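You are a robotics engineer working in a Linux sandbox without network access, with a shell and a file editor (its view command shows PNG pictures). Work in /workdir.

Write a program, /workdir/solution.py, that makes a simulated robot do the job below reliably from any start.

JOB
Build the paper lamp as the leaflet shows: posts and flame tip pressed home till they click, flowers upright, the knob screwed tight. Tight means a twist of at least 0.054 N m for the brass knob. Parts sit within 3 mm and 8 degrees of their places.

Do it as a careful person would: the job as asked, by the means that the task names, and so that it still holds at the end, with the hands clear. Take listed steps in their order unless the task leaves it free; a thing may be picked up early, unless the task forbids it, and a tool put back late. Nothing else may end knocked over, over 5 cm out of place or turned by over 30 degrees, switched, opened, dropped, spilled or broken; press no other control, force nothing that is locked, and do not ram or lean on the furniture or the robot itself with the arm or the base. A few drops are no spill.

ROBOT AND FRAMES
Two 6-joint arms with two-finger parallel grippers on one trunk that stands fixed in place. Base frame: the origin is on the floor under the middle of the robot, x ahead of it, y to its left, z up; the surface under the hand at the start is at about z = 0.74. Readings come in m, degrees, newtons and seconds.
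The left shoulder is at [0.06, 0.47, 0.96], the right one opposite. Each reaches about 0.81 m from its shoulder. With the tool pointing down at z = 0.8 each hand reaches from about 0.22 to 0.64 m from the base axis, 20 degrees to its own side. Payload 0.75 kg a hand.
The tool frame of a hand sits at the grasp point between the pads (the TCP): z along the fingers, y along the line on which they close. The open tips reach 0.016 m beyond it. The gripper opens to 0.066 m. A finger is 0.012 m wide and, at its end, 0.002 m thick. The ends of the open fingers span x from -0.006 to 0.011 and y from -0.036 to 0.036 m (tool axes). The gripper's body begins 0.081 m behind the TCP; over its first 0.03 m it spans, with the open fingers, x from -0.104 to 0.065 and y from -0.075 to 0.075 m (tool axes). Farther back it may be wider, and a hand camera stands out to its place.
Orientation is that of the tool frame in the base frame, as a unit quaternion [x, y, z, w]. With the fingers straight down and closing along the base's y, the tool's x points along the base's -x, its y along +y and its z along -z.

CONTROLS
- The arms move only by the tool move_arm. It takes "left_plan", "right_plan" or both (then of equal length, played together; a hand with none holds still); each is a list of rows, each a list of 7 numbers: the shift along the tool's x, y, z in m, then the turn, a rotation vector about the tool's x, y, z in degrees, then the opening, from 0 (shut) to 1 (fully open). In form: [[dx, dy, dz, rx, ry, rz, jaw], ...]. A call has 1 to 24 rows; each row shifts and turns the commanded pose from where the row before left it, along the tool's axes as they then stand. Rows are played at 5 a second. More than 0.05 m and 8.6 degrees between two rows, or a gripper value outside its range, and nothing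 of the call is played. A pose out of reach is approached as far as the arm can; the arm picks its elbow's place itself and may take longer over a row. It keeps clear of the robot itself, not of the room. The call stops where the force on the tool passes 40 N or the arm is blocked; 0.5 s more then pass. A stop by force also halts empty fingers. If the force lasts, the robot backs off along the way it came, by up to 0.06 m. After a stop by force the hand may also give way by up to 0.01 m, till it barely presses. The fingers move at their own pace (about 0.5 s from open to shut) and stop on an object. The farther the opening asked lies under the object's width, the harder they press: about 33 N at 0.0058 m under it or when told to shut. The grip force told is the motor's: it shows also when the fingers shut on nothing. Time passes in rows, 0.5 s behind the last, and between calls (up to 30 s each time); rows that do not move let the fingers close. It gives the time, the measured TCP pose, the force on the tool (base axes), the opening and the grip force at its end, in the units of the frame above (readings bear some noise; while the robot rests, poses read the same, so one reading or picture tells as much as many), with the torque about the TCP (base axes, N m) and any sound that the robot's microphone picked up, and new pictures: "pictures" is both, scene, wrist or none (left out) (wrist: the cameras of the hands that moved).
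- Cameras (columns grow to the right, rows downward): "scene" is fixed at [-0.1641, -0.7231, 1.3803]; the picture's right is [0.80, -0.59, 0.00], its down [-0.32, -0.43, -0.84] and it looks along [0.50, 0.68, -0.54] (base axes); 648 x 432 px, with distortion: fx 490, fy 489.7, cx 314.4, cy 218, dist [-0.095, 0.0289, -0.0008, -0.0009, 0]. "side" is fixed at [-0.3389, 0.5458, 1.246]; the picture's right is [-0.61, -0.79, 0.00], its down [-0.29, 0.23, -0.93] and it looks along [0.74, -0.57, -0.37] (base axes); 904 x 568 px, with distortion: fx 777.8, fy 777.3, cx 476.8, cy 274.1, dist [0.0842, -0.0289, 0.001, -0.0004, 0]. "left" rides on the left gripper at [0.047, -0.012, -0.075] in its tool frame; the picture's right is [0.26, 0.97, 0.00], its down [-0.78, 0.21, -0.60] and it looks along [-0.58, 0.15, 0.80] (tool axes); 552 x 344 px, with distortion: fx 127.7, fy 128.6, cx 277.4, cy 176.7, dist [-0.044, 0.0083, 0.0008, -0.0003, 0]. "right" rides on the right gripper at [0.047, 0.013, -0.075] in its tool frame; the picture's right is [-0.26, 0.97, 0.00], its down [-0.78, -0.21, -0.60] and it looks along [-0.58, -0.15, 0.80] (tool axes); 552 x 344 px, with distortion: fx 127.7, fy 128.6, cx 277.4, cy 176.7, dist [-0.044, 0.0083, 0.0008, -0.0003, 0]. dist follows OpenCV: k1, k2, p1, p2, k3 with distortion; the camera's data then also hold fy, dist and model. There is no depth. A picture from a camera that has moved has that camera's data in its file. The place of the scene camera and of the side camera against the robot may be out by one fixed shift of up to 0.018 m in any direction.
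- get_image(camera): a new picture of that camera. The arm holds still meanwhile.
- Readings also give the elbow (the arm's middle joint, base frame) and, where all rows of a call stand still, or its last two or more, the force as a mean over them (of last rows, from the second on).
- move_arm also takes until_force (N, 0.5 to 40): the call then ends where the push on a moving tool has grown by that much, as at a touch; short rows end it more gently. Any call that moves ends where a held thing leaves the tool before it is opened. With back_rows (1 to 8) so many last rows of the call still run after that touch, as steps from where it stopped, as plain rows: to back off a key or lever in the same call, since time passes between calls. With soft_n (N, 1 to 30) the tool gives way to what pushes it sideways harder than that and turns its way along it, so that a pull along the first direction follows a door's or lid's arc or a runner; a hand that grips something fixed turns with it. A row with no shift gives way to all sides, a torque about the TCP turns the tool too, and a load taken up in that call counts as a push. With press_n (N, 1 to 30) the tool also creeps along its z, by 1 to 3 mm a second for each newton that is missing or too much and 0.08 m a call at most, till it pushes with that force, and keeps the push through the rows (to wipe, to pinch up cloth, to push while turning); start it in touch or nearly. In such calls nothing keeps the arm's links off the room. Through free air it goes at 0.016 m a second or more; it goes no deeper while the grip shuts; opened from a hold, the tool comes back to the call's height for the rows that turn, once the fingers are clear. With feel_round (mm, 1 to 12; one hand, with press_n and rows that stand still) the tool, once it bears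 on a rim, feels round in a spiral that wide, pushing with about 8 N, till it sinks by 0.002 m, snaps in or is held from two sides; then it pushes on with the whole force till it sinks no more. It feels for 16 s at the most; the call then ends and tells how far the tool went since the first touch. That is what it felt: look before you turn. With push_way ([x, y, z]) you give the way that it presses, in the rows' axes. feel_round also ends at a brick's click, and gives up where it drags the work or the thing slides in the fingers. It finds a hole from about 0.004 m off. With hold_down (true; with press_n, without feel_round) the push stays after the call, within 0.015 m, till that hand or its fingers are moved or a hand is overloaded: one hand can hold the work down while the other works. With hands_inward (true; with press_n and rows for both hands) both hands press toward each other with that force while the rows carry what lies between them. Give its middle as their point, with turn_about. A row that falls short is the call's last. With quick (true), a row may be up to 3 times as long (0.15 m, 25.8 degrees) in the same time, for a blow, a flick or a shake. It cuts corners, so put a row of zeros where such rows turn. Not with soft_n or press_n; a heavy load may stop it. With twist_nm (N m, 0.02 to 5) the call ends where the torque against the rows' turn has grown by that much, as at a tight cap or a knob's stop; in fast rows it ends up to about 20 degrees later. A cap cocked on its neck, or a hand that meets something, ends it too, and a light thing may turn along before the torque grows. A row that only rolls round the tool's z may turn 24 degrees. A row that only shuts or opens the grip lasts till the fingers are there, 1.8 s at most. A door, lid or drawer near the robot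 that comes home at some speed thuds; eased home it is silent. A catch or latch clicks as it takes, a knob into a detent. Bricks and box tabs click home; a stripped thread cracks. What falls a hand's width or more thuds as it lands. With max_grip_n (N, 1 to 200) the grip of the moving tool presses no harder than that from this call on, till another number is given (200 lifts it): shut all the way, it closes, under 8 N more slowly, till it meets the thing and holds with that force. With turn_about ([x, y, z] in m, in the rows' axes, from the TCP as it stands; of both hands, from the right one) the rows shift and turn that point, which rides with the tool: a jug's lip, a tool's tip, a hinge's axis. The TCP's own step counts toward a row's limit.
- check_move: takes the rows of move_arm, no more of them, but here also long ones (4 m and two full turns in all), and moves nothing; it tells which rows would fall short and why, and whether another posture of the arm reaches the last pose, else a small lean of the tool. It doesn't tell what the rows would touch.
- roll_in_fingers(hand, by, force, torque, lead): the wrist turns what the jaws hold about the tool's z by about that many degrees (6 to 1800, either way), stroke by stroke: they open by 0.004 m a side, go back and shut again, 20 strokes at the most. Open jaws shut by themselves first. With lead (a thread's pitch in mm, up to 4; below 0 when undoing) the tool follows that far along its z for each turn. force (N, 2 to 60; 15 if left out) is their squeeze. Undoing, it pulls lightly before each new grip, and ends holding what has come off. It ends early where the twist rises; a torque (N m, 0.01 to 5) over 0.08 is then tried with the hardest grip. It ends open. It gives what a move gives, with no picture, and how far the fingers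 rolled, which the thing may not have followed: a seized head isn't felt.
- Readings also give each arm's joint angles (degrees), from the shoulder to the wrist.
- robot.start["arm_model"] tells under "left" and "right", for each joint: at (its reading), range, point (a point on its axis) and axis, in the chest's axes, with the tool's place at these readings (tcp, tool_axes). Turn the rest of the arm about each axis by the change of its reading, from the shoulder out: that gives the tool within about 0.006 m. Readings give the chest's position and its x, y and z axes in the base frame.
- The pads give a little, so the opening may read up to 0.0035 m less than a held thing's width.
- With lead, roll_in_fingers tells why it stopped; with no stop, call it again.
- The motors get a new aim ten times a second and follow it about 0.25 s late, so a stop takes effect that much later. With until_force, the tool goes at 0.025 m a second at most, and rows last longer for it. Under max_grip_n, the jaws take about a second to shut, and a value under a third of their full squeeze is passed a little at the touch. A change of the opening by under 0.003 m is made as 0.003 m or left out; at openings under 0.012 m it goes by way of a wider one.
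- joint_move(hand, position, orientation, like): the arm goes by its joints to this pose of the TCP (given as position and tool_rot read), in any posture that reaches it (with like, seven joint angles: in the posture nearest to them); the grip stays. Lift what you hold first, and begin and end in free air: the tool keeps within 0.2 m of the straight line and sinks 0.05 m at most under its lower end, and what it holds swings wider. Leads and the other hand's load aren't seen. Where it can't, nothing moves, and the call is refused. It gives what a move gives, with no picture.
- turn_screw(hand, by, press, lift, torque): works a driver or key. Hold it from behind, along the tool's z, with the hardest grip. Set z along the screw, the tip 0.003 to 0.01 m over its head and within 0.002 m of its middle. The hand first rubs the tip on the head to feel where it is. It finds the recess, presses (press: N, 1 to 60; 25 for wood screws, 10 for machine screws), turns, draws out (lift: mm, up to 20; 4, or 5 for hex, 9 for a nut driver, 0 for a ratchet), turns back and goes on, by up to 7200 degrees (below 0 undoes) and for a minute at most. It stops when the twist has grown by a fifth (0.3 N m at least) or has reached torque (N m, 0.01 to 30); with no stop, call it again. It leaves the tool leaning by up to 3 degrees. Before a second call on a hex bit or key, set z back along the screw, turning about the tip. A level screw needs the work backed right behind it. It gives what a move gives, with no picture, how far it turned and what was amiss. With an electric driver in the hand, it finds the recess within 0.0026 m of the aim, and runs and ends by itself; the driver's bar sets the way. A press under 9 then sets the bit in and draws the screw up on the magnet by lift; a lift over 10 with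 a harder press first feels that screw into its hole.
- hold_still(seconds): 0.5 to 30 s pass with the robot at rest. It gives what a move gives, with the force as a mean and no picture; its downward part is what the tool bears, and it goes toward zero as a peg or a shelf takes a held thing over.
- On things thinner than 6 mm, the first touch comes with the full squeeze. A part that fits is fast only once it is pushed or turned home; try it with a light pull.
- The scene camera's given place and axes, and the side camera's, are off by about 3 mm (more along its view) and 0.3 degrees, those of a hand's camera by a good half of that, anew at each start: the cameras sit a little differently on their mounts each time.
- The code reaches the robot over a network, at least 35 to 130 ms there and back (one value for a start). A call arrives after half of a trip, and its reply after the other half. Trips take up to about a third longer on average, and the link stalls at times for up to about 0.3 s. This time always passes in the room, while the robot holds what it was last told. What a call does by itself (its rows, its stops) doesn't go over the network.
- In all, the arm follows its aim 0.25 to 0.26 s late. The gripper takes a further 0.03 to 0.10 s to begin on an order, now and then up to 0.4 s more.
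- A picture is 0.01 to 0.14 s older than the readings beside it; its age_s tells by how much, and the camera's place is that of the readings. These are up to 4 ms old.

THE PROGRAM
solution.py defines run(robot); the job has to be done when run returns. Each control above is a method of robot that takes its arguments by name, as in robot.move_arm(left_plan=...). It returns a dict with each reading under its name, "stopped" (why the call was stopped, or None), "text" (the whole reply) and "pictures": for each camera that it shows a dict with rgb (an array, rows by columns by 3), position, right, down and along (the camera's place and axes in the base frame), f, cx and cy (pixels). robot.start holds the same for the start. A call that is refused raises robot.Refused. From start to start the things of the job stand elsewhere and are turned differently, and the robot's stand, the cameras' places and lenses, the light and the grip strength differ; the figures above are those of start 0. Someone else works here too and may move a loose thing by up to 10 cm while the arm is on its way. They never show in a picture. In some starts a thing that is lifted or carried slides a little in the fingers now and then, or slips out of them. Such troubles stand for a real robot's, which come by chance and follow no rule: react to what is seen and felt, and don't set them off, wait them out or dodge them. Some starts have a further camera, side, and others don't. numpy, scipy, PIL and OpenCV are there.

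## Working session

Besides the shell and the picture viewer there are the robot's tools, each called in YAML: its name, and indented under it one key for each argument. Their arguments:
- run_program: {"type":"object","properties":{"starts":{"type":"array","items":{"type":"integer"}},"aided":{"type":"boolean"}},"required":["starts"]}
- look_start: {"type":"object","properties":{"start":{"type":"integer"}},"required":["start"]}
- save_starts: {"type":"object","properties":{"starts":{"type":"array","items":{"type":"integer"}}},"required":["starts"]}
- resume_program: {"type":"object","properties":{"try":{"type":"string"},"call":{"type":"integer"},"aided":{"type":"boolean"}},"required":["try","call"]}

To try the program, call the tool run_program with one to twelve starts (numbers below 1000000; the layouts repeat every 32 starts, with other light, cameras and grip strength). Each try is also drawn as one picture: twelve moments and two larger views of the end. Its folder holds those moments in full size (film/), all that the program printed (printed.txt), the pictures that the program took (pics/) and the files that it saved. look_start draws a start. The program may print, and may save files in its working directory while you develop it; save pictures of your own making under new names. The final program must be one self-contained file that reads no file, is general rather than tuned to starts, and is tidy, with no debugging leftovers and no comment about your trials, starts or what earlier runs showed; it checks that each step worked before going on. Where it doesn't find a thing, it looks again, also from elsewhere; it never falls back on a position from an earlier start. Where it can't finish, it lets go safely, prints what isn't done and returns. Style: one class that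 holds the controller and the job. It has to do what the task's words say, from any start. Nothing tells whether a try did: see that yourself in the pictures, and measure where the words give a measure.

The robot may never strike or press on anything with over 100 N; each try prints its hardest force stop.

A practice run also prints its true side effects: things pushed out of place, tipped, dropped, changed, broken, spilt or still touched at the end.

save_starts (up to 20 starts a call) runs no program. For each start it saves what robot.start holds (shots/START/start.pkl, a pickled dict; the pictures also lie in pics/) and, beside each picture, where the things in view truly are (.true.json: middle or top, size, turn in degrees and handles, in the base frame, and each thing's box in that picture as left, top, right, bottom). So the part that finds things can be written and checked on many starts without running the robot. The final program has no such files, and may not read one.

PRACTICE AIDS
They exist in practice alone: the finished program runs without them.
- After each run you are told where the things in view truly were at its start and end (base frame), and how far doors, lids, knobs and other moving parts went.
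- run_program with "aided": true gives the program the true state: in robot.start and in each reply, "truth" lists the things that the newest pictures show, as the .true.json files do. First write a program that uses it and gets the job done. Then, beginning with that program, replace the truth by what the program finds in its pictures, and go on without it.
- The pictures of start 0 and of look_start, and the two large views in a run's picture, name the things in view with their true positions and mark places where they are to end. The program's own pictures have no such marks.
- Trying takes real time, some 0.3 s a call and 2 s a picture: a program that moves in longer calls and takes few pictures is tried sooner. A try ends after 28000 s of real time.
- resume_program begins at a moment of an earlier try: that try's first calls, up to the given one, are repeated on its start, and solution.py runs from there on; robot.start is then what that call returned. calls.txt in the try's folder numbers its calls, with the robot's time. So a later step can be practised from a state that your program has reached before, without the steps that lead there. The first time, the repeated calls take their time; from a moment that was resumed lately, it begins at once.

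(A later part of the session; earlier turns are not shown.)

```bash
cd /workdir && sed -n 1670,2000p solution.py
```

```text
        base = self.lamp[0]
        self.move_lamp(pose([*base.pose[:2, 3], MAT_Z], turn(Z * heading(base.pose))))
        best = fit(shift)
        if best.quality < 0.5 and shift < 0.006:
            best, shift = fit(0.006), 0.006
        base.sure = best.quality > 0.45
        if not base.sure:
            raise Stuck("the lamp is not where it was")
        self.move_lamp(best.pose)
        if shift > 0.004:
            self.move_lamp(fit(0.001).pose)

    def move_lamp(self, place):
        for thing in self.lamp:
            thing.pose = place @ thing.seat

    def offset(self, arm, seat):
        """How far the held part's origin is from its seat."""
        return arm.held.pose[:3, 3] - (self.lamp[0].pose @ seat)[:3, 3]

    def over(self, arm, seat, height, aside=(0, 0), lean=(0, 0, 0)):
        """The tool pose that has the held part this far over its seat, leaning by a rotation vector."""
        return twisted(self.lamp[0].pose @ seat, np.r_[aside, height, lean]) @ inverse(arm.grip)

    def sight(self, arm, watched=False):
        """Measures the lamp and the held part, also through the other hand's camera where that watches."""
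        views = [self.look(each) for each in (arm, self.other(arm))[:1 + watched]]
        self.see_lamp(views[-1:])
        if watched:
            own = fit_edges(views[:1], self.lamp, leeway((0.0015, 0.0015, 0.0004), 0.15, 0.75))
            self.move_lamp(own.pose if own.quality > 0.5 else self.lamp[0].pose)
            fit = fit_edges(views[1:], self.lamp, leeway(0.001, 0.2, 0.2), arm.held.pose[:3, 3])
            views[1].pose = inverse(fit.motion) @ views[1].pose if fit.quality > 0.4 else views[1].pose
            self.see_slide(arm, views[1])
        self.see_grip(arm, views)
        if norm(twist_between(arm.planned, arm.grip)[3:]) > rad(16):
            raise Stuck("the %s has swung round in the fingers" % arm.held.name)

    def height(self, arm, seat):
        return self.offset(arm, seat)[2]

    def lower(self, arm, seat, top, bottom, aside, lean, free):
        """Lowers the held part over its seat, from one height to another."""
        heights = np.linspace(top, bottom, int((top - bottom) / 0.002) + 2)
        self.creep(arm, [self.over(arm, seat, height, aside, lean) for height in heights], free)

    def sink(self, arm, seat):
        """Lets the held part down in its seat as far as it goes under a light push."""
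        self.glide(arm, self.over(arm, seat, arm.way.rest - 0.001), 0.003, push=-Z * 1.0)

    def watch(self, arm, seat):
        """Brings the other hand's camera to where it sees the held part from the side; False where it has no room."""
        watcher, way = self.other(arm), arm.way
        lowest = self.through(arm, [self.over(arm, seat, way.rim - 0.005)])[0]
        point = apply(self.lamp[0].pose @ seat, Z * way.shown)
        self.set_opening(watcher, FULL_OPENING)
        for q in self.viewpoints(watcher, point, 0.12, (), self.tool(arm)[:3, 1]):
            if self.clearance(watcher, [q], beside=lowest)[0] > 0.02:
                self.travel(watcher, q)
                return True
        return False

    def enter(self, arm, seat, watched=False):
        """Finds the mouth of the seat: leaning, the part dips its lowest corner in, slides home and is righted."""
        way, outward = arm.way, (self.lamp[0].pose @ seat)[:3, 3] - SHOULDER[arm.side] - arm.errors[12:]
        corners = [self.lamp[0].pose[:3, :3] @ unit(np.array([*corner, 0])) for corner in CORNERS]
        toward = max(corners, key=lambda corner: corner @ outward - sum(
            self.solve(arm, self.over(arm, seat, height, lean=np.cross(Z, corner) * rad(way.lean + 2))) is None
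            for height in (0, way.rim + 0.012)))
        lean, clear, misses, aim = np.cross(Z, toward) * rad(way.lean), way.rim + 0.005, [], np.zeros(2)
        for attempt in range(14):
            aside = self.random.normal(size=2) * min(attempt, 4) * 0.0003 - toward[:2] * way.lead
            self.lower(arm, seat, clear + 0.004, clear, aside, lean, True)
            self.sight(arm, watched)
            if norm(self.offset(arm, seat) - [*aside, clear]) > 0.005:
                continue
            self.lower(arm, seat, clear, way.rim - 0.003, aside + aim, lean, False)
            aim = np.clip(aim - 0.4 * (self.offset(arm, seat)[:2] - aside), -0.0012, 0.0012)
            for force in (0, 1, 2, 3):
                if not way.inside < self.height(arm, seat) < way.rim + 0.003:
                    break
                goal = self.over(arm, seat, way.rim - 0.004, aside + 1.6 * toward[:2] * way.lead, lean)
                self.glide(arm, goal, 0.002, push=force * (toward * way.lead * 400 - Z))
            if way.lean and self.height(arm, seat) < way.rim - 0.0005:
                self.glide(arm, self.over(arm, seat, way.inside - 0.0035), 0.002, push=-Z * 2.0)
            self.sight(arm, watched)
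            error = np.clip(np.median(misses) - way.rim, 0, 0.002) if misses else 0.0
            misses.append(self.height(arm, seat))
            if kind_of(arm.held) == "knob":
                if self.start_thread(arm, seat):
                    return
            elif misses[-1] - error < way.inside or arm.held.clicked:
                self.make_room(arm)
                return self.sink(arm, seat)
            else:
                self.rise(arm, 0.008)
        arm.awry = not watched
        raise Stuck("the %s does not find its seat" % arm.held.name)

    def plug(self, arm, seat):
        """Sets the flame on its peg: there it gives under a light push, or else takes the candle along when lifted."""
        way, upright = arm.way, np.zeros(3)
        self.lower(arm, seat, way.rim + 0.009, way.rim + 0.005, (0, 0), upright, True)
        for attempt in range(8):
            self.sight(arm)
            aside = self.random.normal(size=2) * min(attempt, 3) * 0.0003
            self.lower(arm, seat, way.rim + 0.004, way.rim - 0.002, aside, upright, False)
            heights = [self.height(arm, seat)]
            for force in (4, 7, 9):
                self.push_down(arm, self.over(arm, seat, 0, aside), force)
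                heights.append(self.height(arm, seat))
                if heights[-1] < way.inside or min(max(heights), way.rim) - heights[-1] > 0.0009 or arm.held.clicked:
                    return
            if self.caught(arm, seat):
                return
        arm.awry = True
        raise Stuck("the flame does not find its peg")

    def caught(self, arm, seat):
        """Lifts the flame or the knob a little; True, and it is let down again, where the part under it comes along."""
        lift, under = TRIAL_LIFT.get(kind_of(arm.held)), self.lamp[-1]
        if lift is None or norm(self.offset(arm, seat)) > arm.way.rim + 0.005:
            return False
        self.inch_up(arm, lift)
        view = self.look(arm)
        fits = [fit_edges([view], [copy_at(under, shifted(under.pose, Z * height))], leeway((0.001, 0.001, 0.0015), 2, 0),
                          arm.held.pose[:3, 3]) for height in (0, 0.004, 0.008)]
        risen = max(fits, key=lambda fit: fit.quality).pose[2, 3] - under.pose[2, 3]
        if risen < 0.001 + lift / 4 and not arm.held.clicked:
            return False
        self.glide(arm, self.over(arm, seat, arm.way.rest), 0.002, free=False)
        return True

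    def pane_over(self, arm, seat, corner, tilt, swing=0.0):
        """The tool pose that has a pane's near lower corner this far from its groove's mouth, the far one tilted up."""
        place = pose(PANE_CORNERS[0] + corner + Z * HANDLING["pane"].rim, turn(Z * rad(swing)) @ turn(-Y * rad(tilt)))
        return self.lamp[0].pose @ seat @ place @ pose(-PANE_CORNERS[0]) @ inverse(arm.grip)

    def pane_corners(self, arm, seat):
        """How far the held pane's lower corners are from the mouths of their grooves."""
        corners = apply(inverse(self.lamp[0].pose @ seat) @ arm.held.pose, PANE_CORNERS)
        return corners - PANE_CORNERS - Z * HANDLING["pane"].rim

    def hover(self, arm, seat, watched):
        """Holds the tilted pane over its near groove; True where the cameras then show it there."""
        self.creep(arm, [self.pane_over(arm, seat, Z * height, 5) for height in np.linspace(0.021, 0.015, 4)])
        self.sight(arm, watched)
        return norm(self.pane_corners(arm, seat)[0] - Z * 0.015) < 0.004

    def thread_near_corner(self, arm, seat, aim, spread):
        """Dips the tilted pane's near corner into its groove, and mends the aim; True where it sinks in."""
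        wanted = np.array([0.0006, self.random.normal() * spread, 0.0])
        heights = np.linspace(0.013, -0.003, 8)
        self.creep(arm, [self.pane_over(arm, seat, wanted + aim + Z * height, 5) for height in heights], False)
        near = self.pane_corners(arm, seat)[0]
        aim[:2] = np.clip(aim - 0.3 * (near - wanted), -0.0012, 0.0012)[:2]
        return near[2] < -0.0012

    def thread_far_corner(self, arm, seat):
        """Levels the pane about its near corner; True where the far one has sunk into its groove as well."""
        for attempt in range(6):
            swing = self.random.normal() * min(attempt, 3) * 0.15
            self.glide(arm, self.pane_over(arm, seat, [0.0005, 0, -0.005], 5, swing), 0.003, free=False)
            if self.pane_corners(arm, seat)[0, 2] > -0.0025:
                return False
            tools = [self.pane_over(arm, seat, [-0.0005, 0, -0.005], tilt, swing) for tilt in np.linspace(5, 1, 6)]
            self.creep(arm, tools, False)
            if self.pane_corners(arm, seat)[1, 2] < -0.0018:
                return True
        return False

    def seen_in_grooves(self, arm, seat, count, watched):
        """Whether the cameras show so many of the pane's lower corners in their grooves."""
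        self.sight(arm, watched)
        corners = self.pane_corners(arm, seat)[:count]
        return (np.abs(corners[:, :2]) < 0.0024).all() and (corners[:, 2] < -0.001).all()

    def thread(self, arm, seat, watched):
        """Threads a pane into both grooves."""
        aim = np.zeros(3)
        for attempt in range(20):
            if (self.hover(arm, seat, watched) and self.thread_near_corner(arm, seat, aim, min(attempt, 4) * 0.00015)
                    and self.seen_in_grooves(arm, seat, 1, watched)
                    and self.thread_far_corner(arm, seat) and self.seen_in_grooves(arm, seat, 2, watched)):
                return
            self.glide(arm, shifted(self.tool(arm), Z * (0.021 - self.pane_corners(arm, seat)[:, 2].min())), 0.005, free=False)
        raise Stuck("the pane does not find its grooves")

    def let_down(self, arm, seat):
        """Lets a pane down its grooves, as far as the hand has room."""
        way = arm.way
        heights = np.arange(0.001, way.free + 0.001, 0.002)
        path = self.through(arm, [self.over(arm, seat, height) for height in heights])
        last = min(heights[self.clearance(arm, path, way.opening, [arm.held]) > 0.002], default=way.free)
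        for height in (0.12, 0.102, 0.07, 0.035, last):
            self.glide(arm, self.over(arm, seat, height), 0.005, free=False)
            if self.height(arm, seat) > height + 0.006:
                raise Stuck("the pane jams in its grooves")

    def push_down(self, arm, goal, force):
        """Pushes with a force from where the hand is, straight over a tool pose."""
        self.follow(arm, self.through(arm, [shifted(goal, Z * (self.tool(arm)[2, 3] - goal[2, 3]))]), push=-Z * force)

    def press(self, arm, goal, least, travel):
        """Pushes down toward a tool pose, ever harder, until it clicks or the hand slides off."""
        for force in range(least, 32, 3):
            self.push_down(arm, goal, force)
            miss = self.tool(arm)[:3, 3] - goal[:3, 3]
            if arm.held.clicked or miss[2] < -travel or norm(miss[:2]) > travel:
                break
        self.relax(arm)

    def held_stance(self, arm, seat):
        """The stance in which an arm can put its part in as it holds it, or None."""
        way = HANDLING[kind_of(arm.held)]
        place, grasp = shifted(self.lamp[0].pose @ seat, Z * way.free), inverse(arm.grip)
        if arm.way is not way or arm.awry or distance(arm.held.shape, apply(grasp, PADS)) > 0.002:
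            return None
        return self.stance(arm, arm.held, way, place, grasp, way.rim + 0.02 - way.free)

    def home(self, thing):
        """The seat that a part is nearest to, turned about the upright as the part is."""
        place = inverse(self.lamp[0].pose) @ thing.pose
        seat = min(SEATS[kind_of(thing)], key=lambda each: norm(each[:3, 3] - place[:3, 3]))
        return pose(seat[:3, 3], turn(Z * heading(place)))

    def sits(self, arm, thing):
        """Looks at a built-in part from several sides; False, and the part loose again, where it is not in its place.

        A post or the flame may still stand proud, and the flame may lean on its peg: pressing mends that.
        """
        kind, views = kind_of(thing), [self.look(arm)]
        seat, proud = (self.home(thing), HANDLING[kind].rest) if kind in PRESSING else (thing.seat, 0)
        spin, under = 2 * (len(HANDLING[kind].spins) < 5), [part is thing for part in self.lamp].index(True)
        for attempt in range(3):
            top = apply(self.lamp[0].pose @ seat, Z * thing.shape.high[2])
            views += filter(None, [self.inspect(arm, top, 0.13, views, thing.pose[:3, 1])])
            self.see_lamp(views[-2:], count=under)
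            place = self.lamp[0].pose @ shifted(seat, Z * proud / 2)
            fit = fit_edges(views[-2:], [copy_at(thing, place)], leeway((0.001, 0.001, 0.004), 2, spin), middle_of(thing))
            for angle in range(6 * (fit.quality < 0.75)):
                guess = twisted(place, np.r_[0, 0, 0.003, rad(18) * np.cos(angle), rad(18) * np.sin(angle), 0])
                askew = fit_edges(views[-2:], [copy_at(thing, guess)], leeway(0.003, 8, spin), middle_of(thing))
                fit = askew if askew.quality > fit.quality + 0.08 and askew.count > fit.count else fit
            off = twist_between(self.lamp[0].pose @ seat, fit.pose)
            lean = rad(22 if kind == "flame" and attempt else 6)
            if fit.quality > 0.5 and norm(off[:2]) < 0.003 and off[2] < 0.0028 + proud and norm(off[3:]) < lean:
                seen = inverse(self.lamp[0].pose) @ fit.pose
                thing.seat = seen if kind == "flame" else shifted(seat, Z * np.clip(off[2], 0, proud))
                self.move_lamp(self.lamp[0].pose)
                return True
        del self.lamp[under:]
        thing.pose, thing.sure = fit.pose, fit.quality > 0.6
        return False

    def adopt(self, thing, seat):
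        """From now on the part moves with the lamp."""
        thing.seat = seat
        self.lamp.append(thing)
        self.move_lamp(self.lamp[0].pose)

    def put_in(self, stance, seat):
        """Puts the held part into its seat and lets go of it."""
        arm, way, seat = stance.arm, stance.way, seat @ stance.spin
        thing, kind = arm.held, kind_of(arm.held)
        self.make_room(arm)
        self.travel(arm, stance.path[0])
        arm.planned = arm.grip
        self.sight(arm)
        watched = kind in PASSING and self.watch(arm, seat)
        if watched:
            self.sight(arm, True)
        if kind == "pane":
            self.thread(arm, seat, watched)
            self.make_room(arm)
            self.let_down(arm, seat)
        elif kind == "flame":
            self.plug(arm, seat)
        else:
            self.enter(arm, seat, watched)
        if kind in PRESSING and not thing.clicked:
            self.press(arm, self.over(arm, seat, 0), *((10, 0.0025) if kind == "flame" else (4, 0.0035)))
        self.adopt(thing, shifted(seat, Z * way.rest) if kind == "knob" else seat)
        self.let_go(arm)
        self.move_lamp(self.lamp[0].pose)

    def press_on_top(self, thing, shun=None):
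        """Pushes a post or the flame home from its top, where the fingers cannot slide; gives the arm that did it."""
        stances = self.stances(thing, PRESSING[kind_of(thing)], thing.pose, 0.01)
        stance = self.best(sorted(stances, key=lambda each: each.cost + 2 * (each.arm is shun)), thing)
        arm, seat = stance.arm, self.home(thing)
        self.make_room(arm)
        lean = 3 if kind_of(thing) == "flame" else 1.2
        self.take(thing, stance, leeway((0.0005, 0.0005, 0.0007), lean, 0.5), thing.pose[:3, 3])
        self.press(arm, self.over(arm, seat @ stance.spin, 0), 4, 0.012)
        thing.seat = seat
        self.let_go(arm)
        self.move_lamp(self.lamp[0].pose)
        return arm

    def press_home(self, thing):
        """Presses a part till it clicks, from either side; without a click it has to be seen to be home."""
        arm = None
        for _ in range(4):
            if not thing.clicked:
                arm = self.press_on_top(thing, arm)
                self.check_seat(arm, thing)
        off = twist_between(self.home(thing), thing.seat)
        if not thing.clicked and (off[2] > 0.0015 or norm(off[3:]) > rad(6)):
            raise Stuck("the %s does not click home" % thing.name)

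    def drag_lamp(self, goal):
        """Slides the base over the mat by the candle in its ring."""
        base, candle, flame = self.lamp
        way, move = HANDLING["candle"], np.append(goal - base.pose[:2, 3], 0)
        ends = [(stance, self.solve(stance.arm, shifted(candle.pose @ stance.spin @ stance.grasp @ pose(-Z * 0.04), move)))
                for stance in self.stances(candle, way, candle.pose, 0.01)]
        stance = self.best([stance for stance, q in ends if q is not None and self.comfort(q) > 5
                            and self.clearance(stance.arm, [q], way.opening, self.lamp, alone=True)[0] > 0.01], candle)
        arm = stance.arm
        self.make_room(arm)
        self.take(candle, stance)
        seat, start, arm.planned = candle.seat @ stance.spin, shifted(self.tool(arm), -base.pose[:3, 3] * [1, 1, 0]), arm.grip
        self.lamp, flame.pose = [base], None
        try:
            for _ in range(16):
                move, before = np.append(goal - base.pose[:2, 3], 0), candle.pose[:3, 3]
                if norm(self.offset(arm, seat)) > 0.005:
                    self.rise(arm, 0.012)
                    self.enter(arm, seat)
```

```bash
cd /workdir && sed -n 2000,2320p solution.py
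```

```text
                    self.enter(arm, seat)
                elif norm(move) < 0.005:
                    break
                else:
                    step = unit(move) * min(norm(move) + 0.002, 0.02)
                    self.glide(arm, shifted(start, base.pose[:3, 3] * [1, 1, 0] + step), 0.003, push=2.5 * unit(move) - 3 * Z)
                    self.move_lamp(shifted(base.pose, (candle.pose[:3, 3] - before) * [1, 1, 0]))
                self.see_lamp([self.look(arm)], 0.003)
        finally:
            self.lamp = [base, candle, flame]
            self.move_lamp(base.pose)
        self.let_go(arm)
        self.see_lamp([self.look(arm)])

    # Screwing the knob on.

    def sweep(self, arm, knob, place, grasp):
        """The turns about the knob's axis, clockwise in order, through which an arm can carry a hold on it."""
        turns = [np.eye(4)]
        for sign in (1, -1):
            last = self.solve(arm, place @ grasp)
            for angle in (10, 20, 30, 40):
                each = pose((0, 0, 0), turn(Z * sign * rad(angle)))
                q = self.solve(arm, place @ each @ grasp)
                if (q is None or last is None or self.comfort(q) < 8 or np.abs(q - last).max() > rad(35)
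                        or self.clearance(arm, [q], HANDLING["knob"].opening, [knob], alone=True)[0] < 0.002):
                    break
                turns, last = [each, *turns] if sign > 0 else [*turns, each], q
        return turns

    def stroke(self, arm, tools, axis):
        """Turns the gripped knob, pressing lightly; gives the twist at the end, as read and from the wrist's lag."""
        self.follow(arm, self.through(arm, tools), push=-Z * 1.5)
        lever = self.tool(arm)[:3, 3] - axis
        moment = self.reply[arm.side + "_moment"] + np.cross(lever, self.reply[arm.side + "_contact_force"])
        return moment[2], twist_between(tools[-1], self.tool(arm))[5] * STIFFNESS[5]

    def start_thread(self, arm, seat):
        """Turns the knob back and then forward on its stud; True where a light pull shows that the thread has taken."""
        self.sink(arm, seat)
        self.push_down(arm, self.tool(arm), 3)
        place, grasp = arm.held.pose, inverse(arm.grip)
        turns = self.sweep(arm, arm.held, place, grasp)
        at = sum(heading(each) > 0 for each in turns)
        turns = turns[at::-1] + turns[:max(at, 3) + 1]
        self.stroke(arm, [place @ each @ grasp for each in turns + turns[-1:] * 2], place[:3, 3])
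        if any(self.caught(arm, self.home(arm.held)) for _ in range(2)):
            return True
        self.glide(arm, self.over(arm, seat, arm.way.rim + 0.009))
        return False

    def see_knob(self, arm, knob):
        """Measures the lamp, and how far the knob still stands over the lid."""
        view = self.look(arm)
        self.see_lamp([view])
        fit = fit_edges([view], [knob], leeway((0.0002, 0.0002, 0.0007), 0, 0))
        if fit.quality > 0.45:
            knob.seat = shifted(knob.seat, Z * (fit.pose[2, 3] - knob.pose[2, 3]))
            self.move_lamp(self.lamp[0].pose)
        return knob.seat[2, 3] - SEATS["knob"][0][2, 3]

    def tighten(self, knob):
        """Screws the knob down stroke by stroke.

        The grip is so light that it slips before the lamp turns along, and the last strokes are so short
        that a tight knob does not roll out of the fingers.
        """
        way = HANDLING["knob"]
        choices = [(stance, self.sweep(stance.arm, knob, knob.pose @ stance.spin, stance.grasp))
                   for stance in self.stances(knob, way, knob.pose, 0.01)]
        stance, turns = self.best(sorted(choices, key=lambda each: each[0].cost + 20 / len(each[1])), knob)
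        arm, twists = stance.arm, self.twists
        self.make_room(arm)
        arm.way = way
        self.set_opening(arm, way.opening)
        self.travel(arm, stance.path[2])
        self.see_knob(arm, knob)
        self.glide(arm, knob.pose @ stance.spin @ stance.grasp, 0.008)
        at, seated = sum(heading(each) > 0 for each in turns), 0.0
        for _ in range(600 // len(turns)):
            gap = self.see_knob(arm, knob)
            first = min(at, max(len(turns) - 6, 0)) if gap < 0.0025 else 0
            tools = [knob.pose @ stance.spin @ each @ stance.grasp for each in turns[first:]]
            self.follow(arm, self.through(arm, tools[at - first::-1]))
            self.settle(arm, tools[0], 0.0012, 3)
            self.set_opening(arm, 0.0, max_grip_n=SCREWING_GRIP + float(np.clip(4 * (seated - 1.8), 0, 6)))
            if abs(arm.width - way.width) > 0.004:
                raise Stuck("the fingers did not get hold of the knob")
            twists.append(self.stroke(arm, tools, knob.pose[:3, 3]))
            self.relax(arm)
            self.set_opening(arm, way.opening, max_grip_n=200)
            at, turned = len(turns) - 1, (len(tools) - 1) / 36
            knob.seat, seated = shifted(knob.seat, -Z * np.clip(gap, 0, turned * PITCH)), seated + turned * (gap < 0.0012)
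            if len(twists) > 6 and gap < 0.003:
                read, felt = (twists[-3:] - np.median(twists[:int(len(twists) * 0.6)], axis=0)).T
                least = TIGHT * max(1, gap / 0.0016)
                if read[1:].mean() > least and felt[1:].min() > 1.6 * least and felt.mean() > 1.9 * least:
                    print("The knob is tight, with about %.2f N m." % felt[1:].mean())
                    return self.let_go(arm)
        raise Stuck("the knob does not get tight")

    # The job.

    def add(self, name, shape, place=None):
        self.things.append(make_thing(name, shape, place))
        return self.things[-1]

    def built_in(self, thing):
        return any(thing is part for part in self.lamp)

    def loose(self, kind):
        return [thing for thing in self.things if kind_of(thing) == kind and not self.built_in(thing)]

    def take_stock(self):
        """Calibrates both arms while they look over the board, and finds the parts."""
        self.find_board()
        base = self.add("base", BASE, pose(Z * MAT_Z))
        base.seat, base.sure, self.lamp = np.eye(4), True, [base]
        for count, (slot, bed) in enumerate(zip(SLOTS, BEDS), 1):
            self.add("pane %d" % count, PANE, slot).sure = True
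            self.add("post %d" % count, POST, bed).sure = True
        views = []
        for arm in (self.right, self.left):
            self.park(self.other(arm))
            views += self.calibrate(arm, SURVEY[arm.side])
        for name, shape in (("lid", LID), ("candle", CANDLE), ("flame", FLAME), ("knob", KNOB)):
            thing = self.add(name, shape)
            for fit in sightings(views, thing)[:1]:
                thing.pose = fit.pose
                for view in views:
                    view.blockers.append(make_thing(name, shape, fit.pose, 0.002))
        with contextlib.suppress(Stuck):
            self.see_lamp(views, 0.003)

    def site_cost(self, site):
        """How hard the rest of the lamp would be to build at a site."""
        place, cost = pose([*site, MAT_Z]), 0.0
        for kind, feeder in (("post", self.right), ("pane", self.left), ("lid", self.right)):
            way, thing = HANDLING[kind], self.loose(kind)[0]
            for seat in SEATS[kind]:
                stances = self.stances(thing, way, shifted(place @ seat, Z * way.free), way.rim + 0.02 - way.free, self.lamp)
                cost += min([each.cost ** 2 + (each.arm is not feeder) * (0.4 if kind in PASSING else 9) for each in stances],
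                            default=20)
        return cost

    def choose_site(self):
        """Where the lamp is best built: where it stands, unless the arms reach it badly there."""
        here = self.lamp[0].pose[:2, 3]
        sites = [here] + [np.array([x, y]) for x in (0, -0.045, -0.086) for y in (-0.033, 0, 0.033)]
        costs = [self.site_cost(site) + 2 * (site is not here) + 15 * norm(site - here) for site in sites]
        return sites[int(np.argmin(costs))]

    def prepare_site(self):
        """Draws the base within easy reach, and sees to it that the knob can still be had once the lamp stands."""
        site, base, knob = self.choose_site(), self.lamp[0], self.loose("knob")[0]
        here = base.pose[:2, 3]
        ghosts = [make_thing("lamp", FINISHED, shifted(base.pose, np.append(way * (site - here), 0))) for way in (1, 0.5, 0)]
        self.find(knob)
        for _ in range(3):
            takes = self.takes(knob)
            with self.avoiding(ghosts):
                places = self.stances(knob, HANDLING["knob"], ghosts[0].pose @ SEATS["knob"][0], 0.03, ghosts[1:])
                route = self.pair(self.at_rest(knob), places)
                if not places or (route and route.cost < 3 and self.gap_round(knob, knob.pose, ghosts) > 0.022):
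                    break
                route = self.stopover(knob, takes, places)
            if route:
                self.relay(knob, route)
            elif not takes:
                self.rake(knob)
        if norm(site - here) > 0.01:
            self.drag_lamp(site)

    def fetch(self, thing, seat):
        """Picks a part up, after moving it to a handier place where that is needed."""
        if not thing.sure:
            self.find(thing)
        route, thing.sure = self.route(thing, seat), False
        for _ in range(3):
            detour = None if route and route.cost < 2.6 else self.stopover(thing, self.takes(thing), self.at_seat(thing, seat))
            if detour and (not route or route.cost > detour.onward + detour.take.cost / 2 + 0.8):
                self.relay(thing, detour)
            elif not route and kind_of(thing) != "pane":
                self.rake(thing)
            else:
                break
            route = self.route(thing, seat)
        if not route:
            raise Stuck("the %s is out of reach" % thing.name)
        self.pick_up(thing, route.take)

    def get_ready(self, thing, seat):
        """Gets a part into a hand that can put it in; gives that hand's stance at the seat."""
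        kind = kind_of(thing)
        for _ in range(5):
            arm = self.left if self.left.held is thing else self.right
            if arm.held is None:
                self.fetch(thing, seat)
                continue
            stance = self.held_stance(arm, seat)
            if stance:
                return stance
            if kind in PASSING:
                stances = self.at_seat(thing, seat)
                holds = [(each.way, each.grasp) for each in stances if each.arm is not arm and each.cost < stances[0].cost + 2]
                self.hand_over(arm, holds + [(PASSING[kind], grasp) for _, grasp in PASSING[kind].holds])
            else:
                self.put_aside(arm)
        raise Stuck("the %s cannot be held so that it goes in" % thing.name)

    def install(self, thing, seat):
        """Takes a part from wherever it has got to into its seat, and makes it fast."""
        if self.built_in(thing):
            arm = self.nearest_arm(middle_of(thing))
            self.make_room(arm)
        else:
            stance = self.get_ready(thing, seat)
            arm = stance.arm
            self.put_in(stance, seat)
        self.check_seat(arm, thing)
        if kind_of(thing) in PRESSING:
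            self.press_home(thing)
        if kind_of(thing) == "knob":
            self.tighten(thing)

    def check_seat(self, arm, thing):
        if kind_of(thing) in TRIAL_LIFT:
            self.secure_carrier(arm)
        if not (thing.clicked and kind_of(thing) in PRESSING or self.sits(arm, thing)):
            raise Stuck("the %s does not sit in its place" % thing.name)

    def secure_carrier(self, arm):
        """Puts the candle or the lid back in its place where fitting the flame or the knob has dislodged it."""
        carrier, part = self.lamp[-2:]
        if not self.sits(arm, carrier):
            part.pose = None
            self.persist(self.install, carrier, SEATS[kind_of(carrier)][0])
            self.adopt(part, part.seat)

    def next_part(self, kind, seat):
        """Of the like parts that are left, the one that is easiest to bring to a seat."""
        parts = self.loose(kind)
        if len(parts) == 1:
            return parts[0]
        routes = [self.route(part, seat) if part.sure else None for part in parts]
        return parts[int(np.argmin([route.cost + 0.1 * k if route else np.inf for k, route in enumerate(routes)]))]

    def withdraw(self, arm):
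        """Backs a hand away from what it is close to; one that holds a built-in part lets go first."""
        if self.emptied(arm):
            lost, arm.held = arm.held, None
            lost.pose = arm.source if norm((lost.pose - arm.source)[:2, 3]) < 0.02 else lost.pose
        if arm.held is not None and not self.built_in(arm.held) and self.caught(arm, self.home(arm.held)):
            self.adopt(arm.held, shifted(self.home(arm.held), Z * arm.way.rest))
        if arm.held is not None and not self.built_in(arm.held):
            self.lift_clear(arm)
        elif arm.held is not None or self.clearance(arm, [arm.q])[0] < 0.015:
            self.let_go(arm)
            self.move_lamp(self.lamp[0].pose)

    def persist(self, step, *arguments, tries=6):
        """Does a step, and after a mishap frees the hands, looks again and begins it anew."""
        for attempt in range(tries):
            try:
                if not self.lamp[0].sure:
                    self.find_lamp()
                return step(*arguments)
            except (Stuck, self.robot.Refused) as reason:
                print("Trouble: %s." % reason)
                for arm in self.arms:
                    with contextlib.suppress(Stuck, self.robot.Refused):
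                        self.withdraw(arm)
                if attempt == tries - 1:
                    raise Stuck(reason) from None

    def find_lamp(self):
        """Looks for the lamp where it stood, then wherever the base may show."""
        base = self.lamp[0]
        last = base.pose
        for views in self.search(middle_of(base)):
            for guess in [last] + [fit.pose for fit in sightings(views, base)[:2]]:
                angle = heading(last) + wrap(heading(guess) - heading(last), np.pi / 2)
                self.move_lamp(pose(guess[:3, 3], turn(Z * angle)))
                with contextlib.suppress(Stuck):
                    return self.see_lamp(views, 0.006)
            self.move_lamp(last)
        raise Stuck("the lamp is not to be found")

    def build(self):
        self.take_stock()
        for kind, seats in SEATS.items():
            if kind == "post":
                self.persist(self.prepare_site)
            for seat in seats:
                self.persist(self.install, self.next_part(kind, seat), seat)

    def left_to_do(self):
        steps = [kind for kind, seats in SEATS.items() for _ in seats]
        return [*steps[max(len(self.lamp) - 1, 0):], "tightening the knob"]

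    def finish(self):
        """Puts down what is still held and takes both hands away."""
        for arm in self.arms:
            with contextlib.suppress(Stuck, self.robot.Refused):
                if arm.held is not None:
                    self.put_aside(arm)
            with contextlib.suppress(Stuck, self.robot.Refused):
                self.park(arm)


def run(robot):
    builder = LampBuilder(robot)
    try:
        builder.build()
        print("The lamp is built.")
    except (Stuck, robot.Refused) as reason:
        print("Not finished, because %s. Not done: %s." % (reason, ", ".join(builder.left_to_do())))
    finally:
        builder.finish()
```

```bash
cd /workdir && python3 - <<'E'
import ast,re,collections
s=open('solution.py').read(); t=ast.parse(s)
names=collections.Counter(re.findall(r'[A-Za-z_]\w*',s))
for n in ast.walk(t):
    if isinstance(n,(ast.FunctionDef,ast.ClassDef)) and names[n.name]<2: print('unused def',n.name)
for n in t.body:
    if isinstance(n,ast.Assign):
        for x in ast.walk(n.targets[0]):
            if isinstance(x,ast.Name) and names[x.id]<2: print('unused const',x.id)
for f in ast.walk(t):
    if isinstance(f,ast.FunctionDef):
        st={x.id for x in ast.walk(f) if isinstance(x,ast.Name) and isinstance(x.ctx,ast.Store)}|{a.arg for a in f.args.args}
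        ld={x.id for x in ast.walk(f) if isinstance(x,ast.Name) and isinstance(x.ctx,ast.Load)}
        u=st-ld-{'_','self'}
        if u: print(f.name,u)
print([ (i+1,len(l)) for i,l in enumerate(s.splitlines()) if len(l)>130])
print(re.findall(r'.*(?:open\(|truth|note\(|checkpoint|INJECT).*',s))
E
cp solution.py old/final_a.py
```

```text
unused def run
unused def __init__
[(806, 132), (861, 133)]
[]
```

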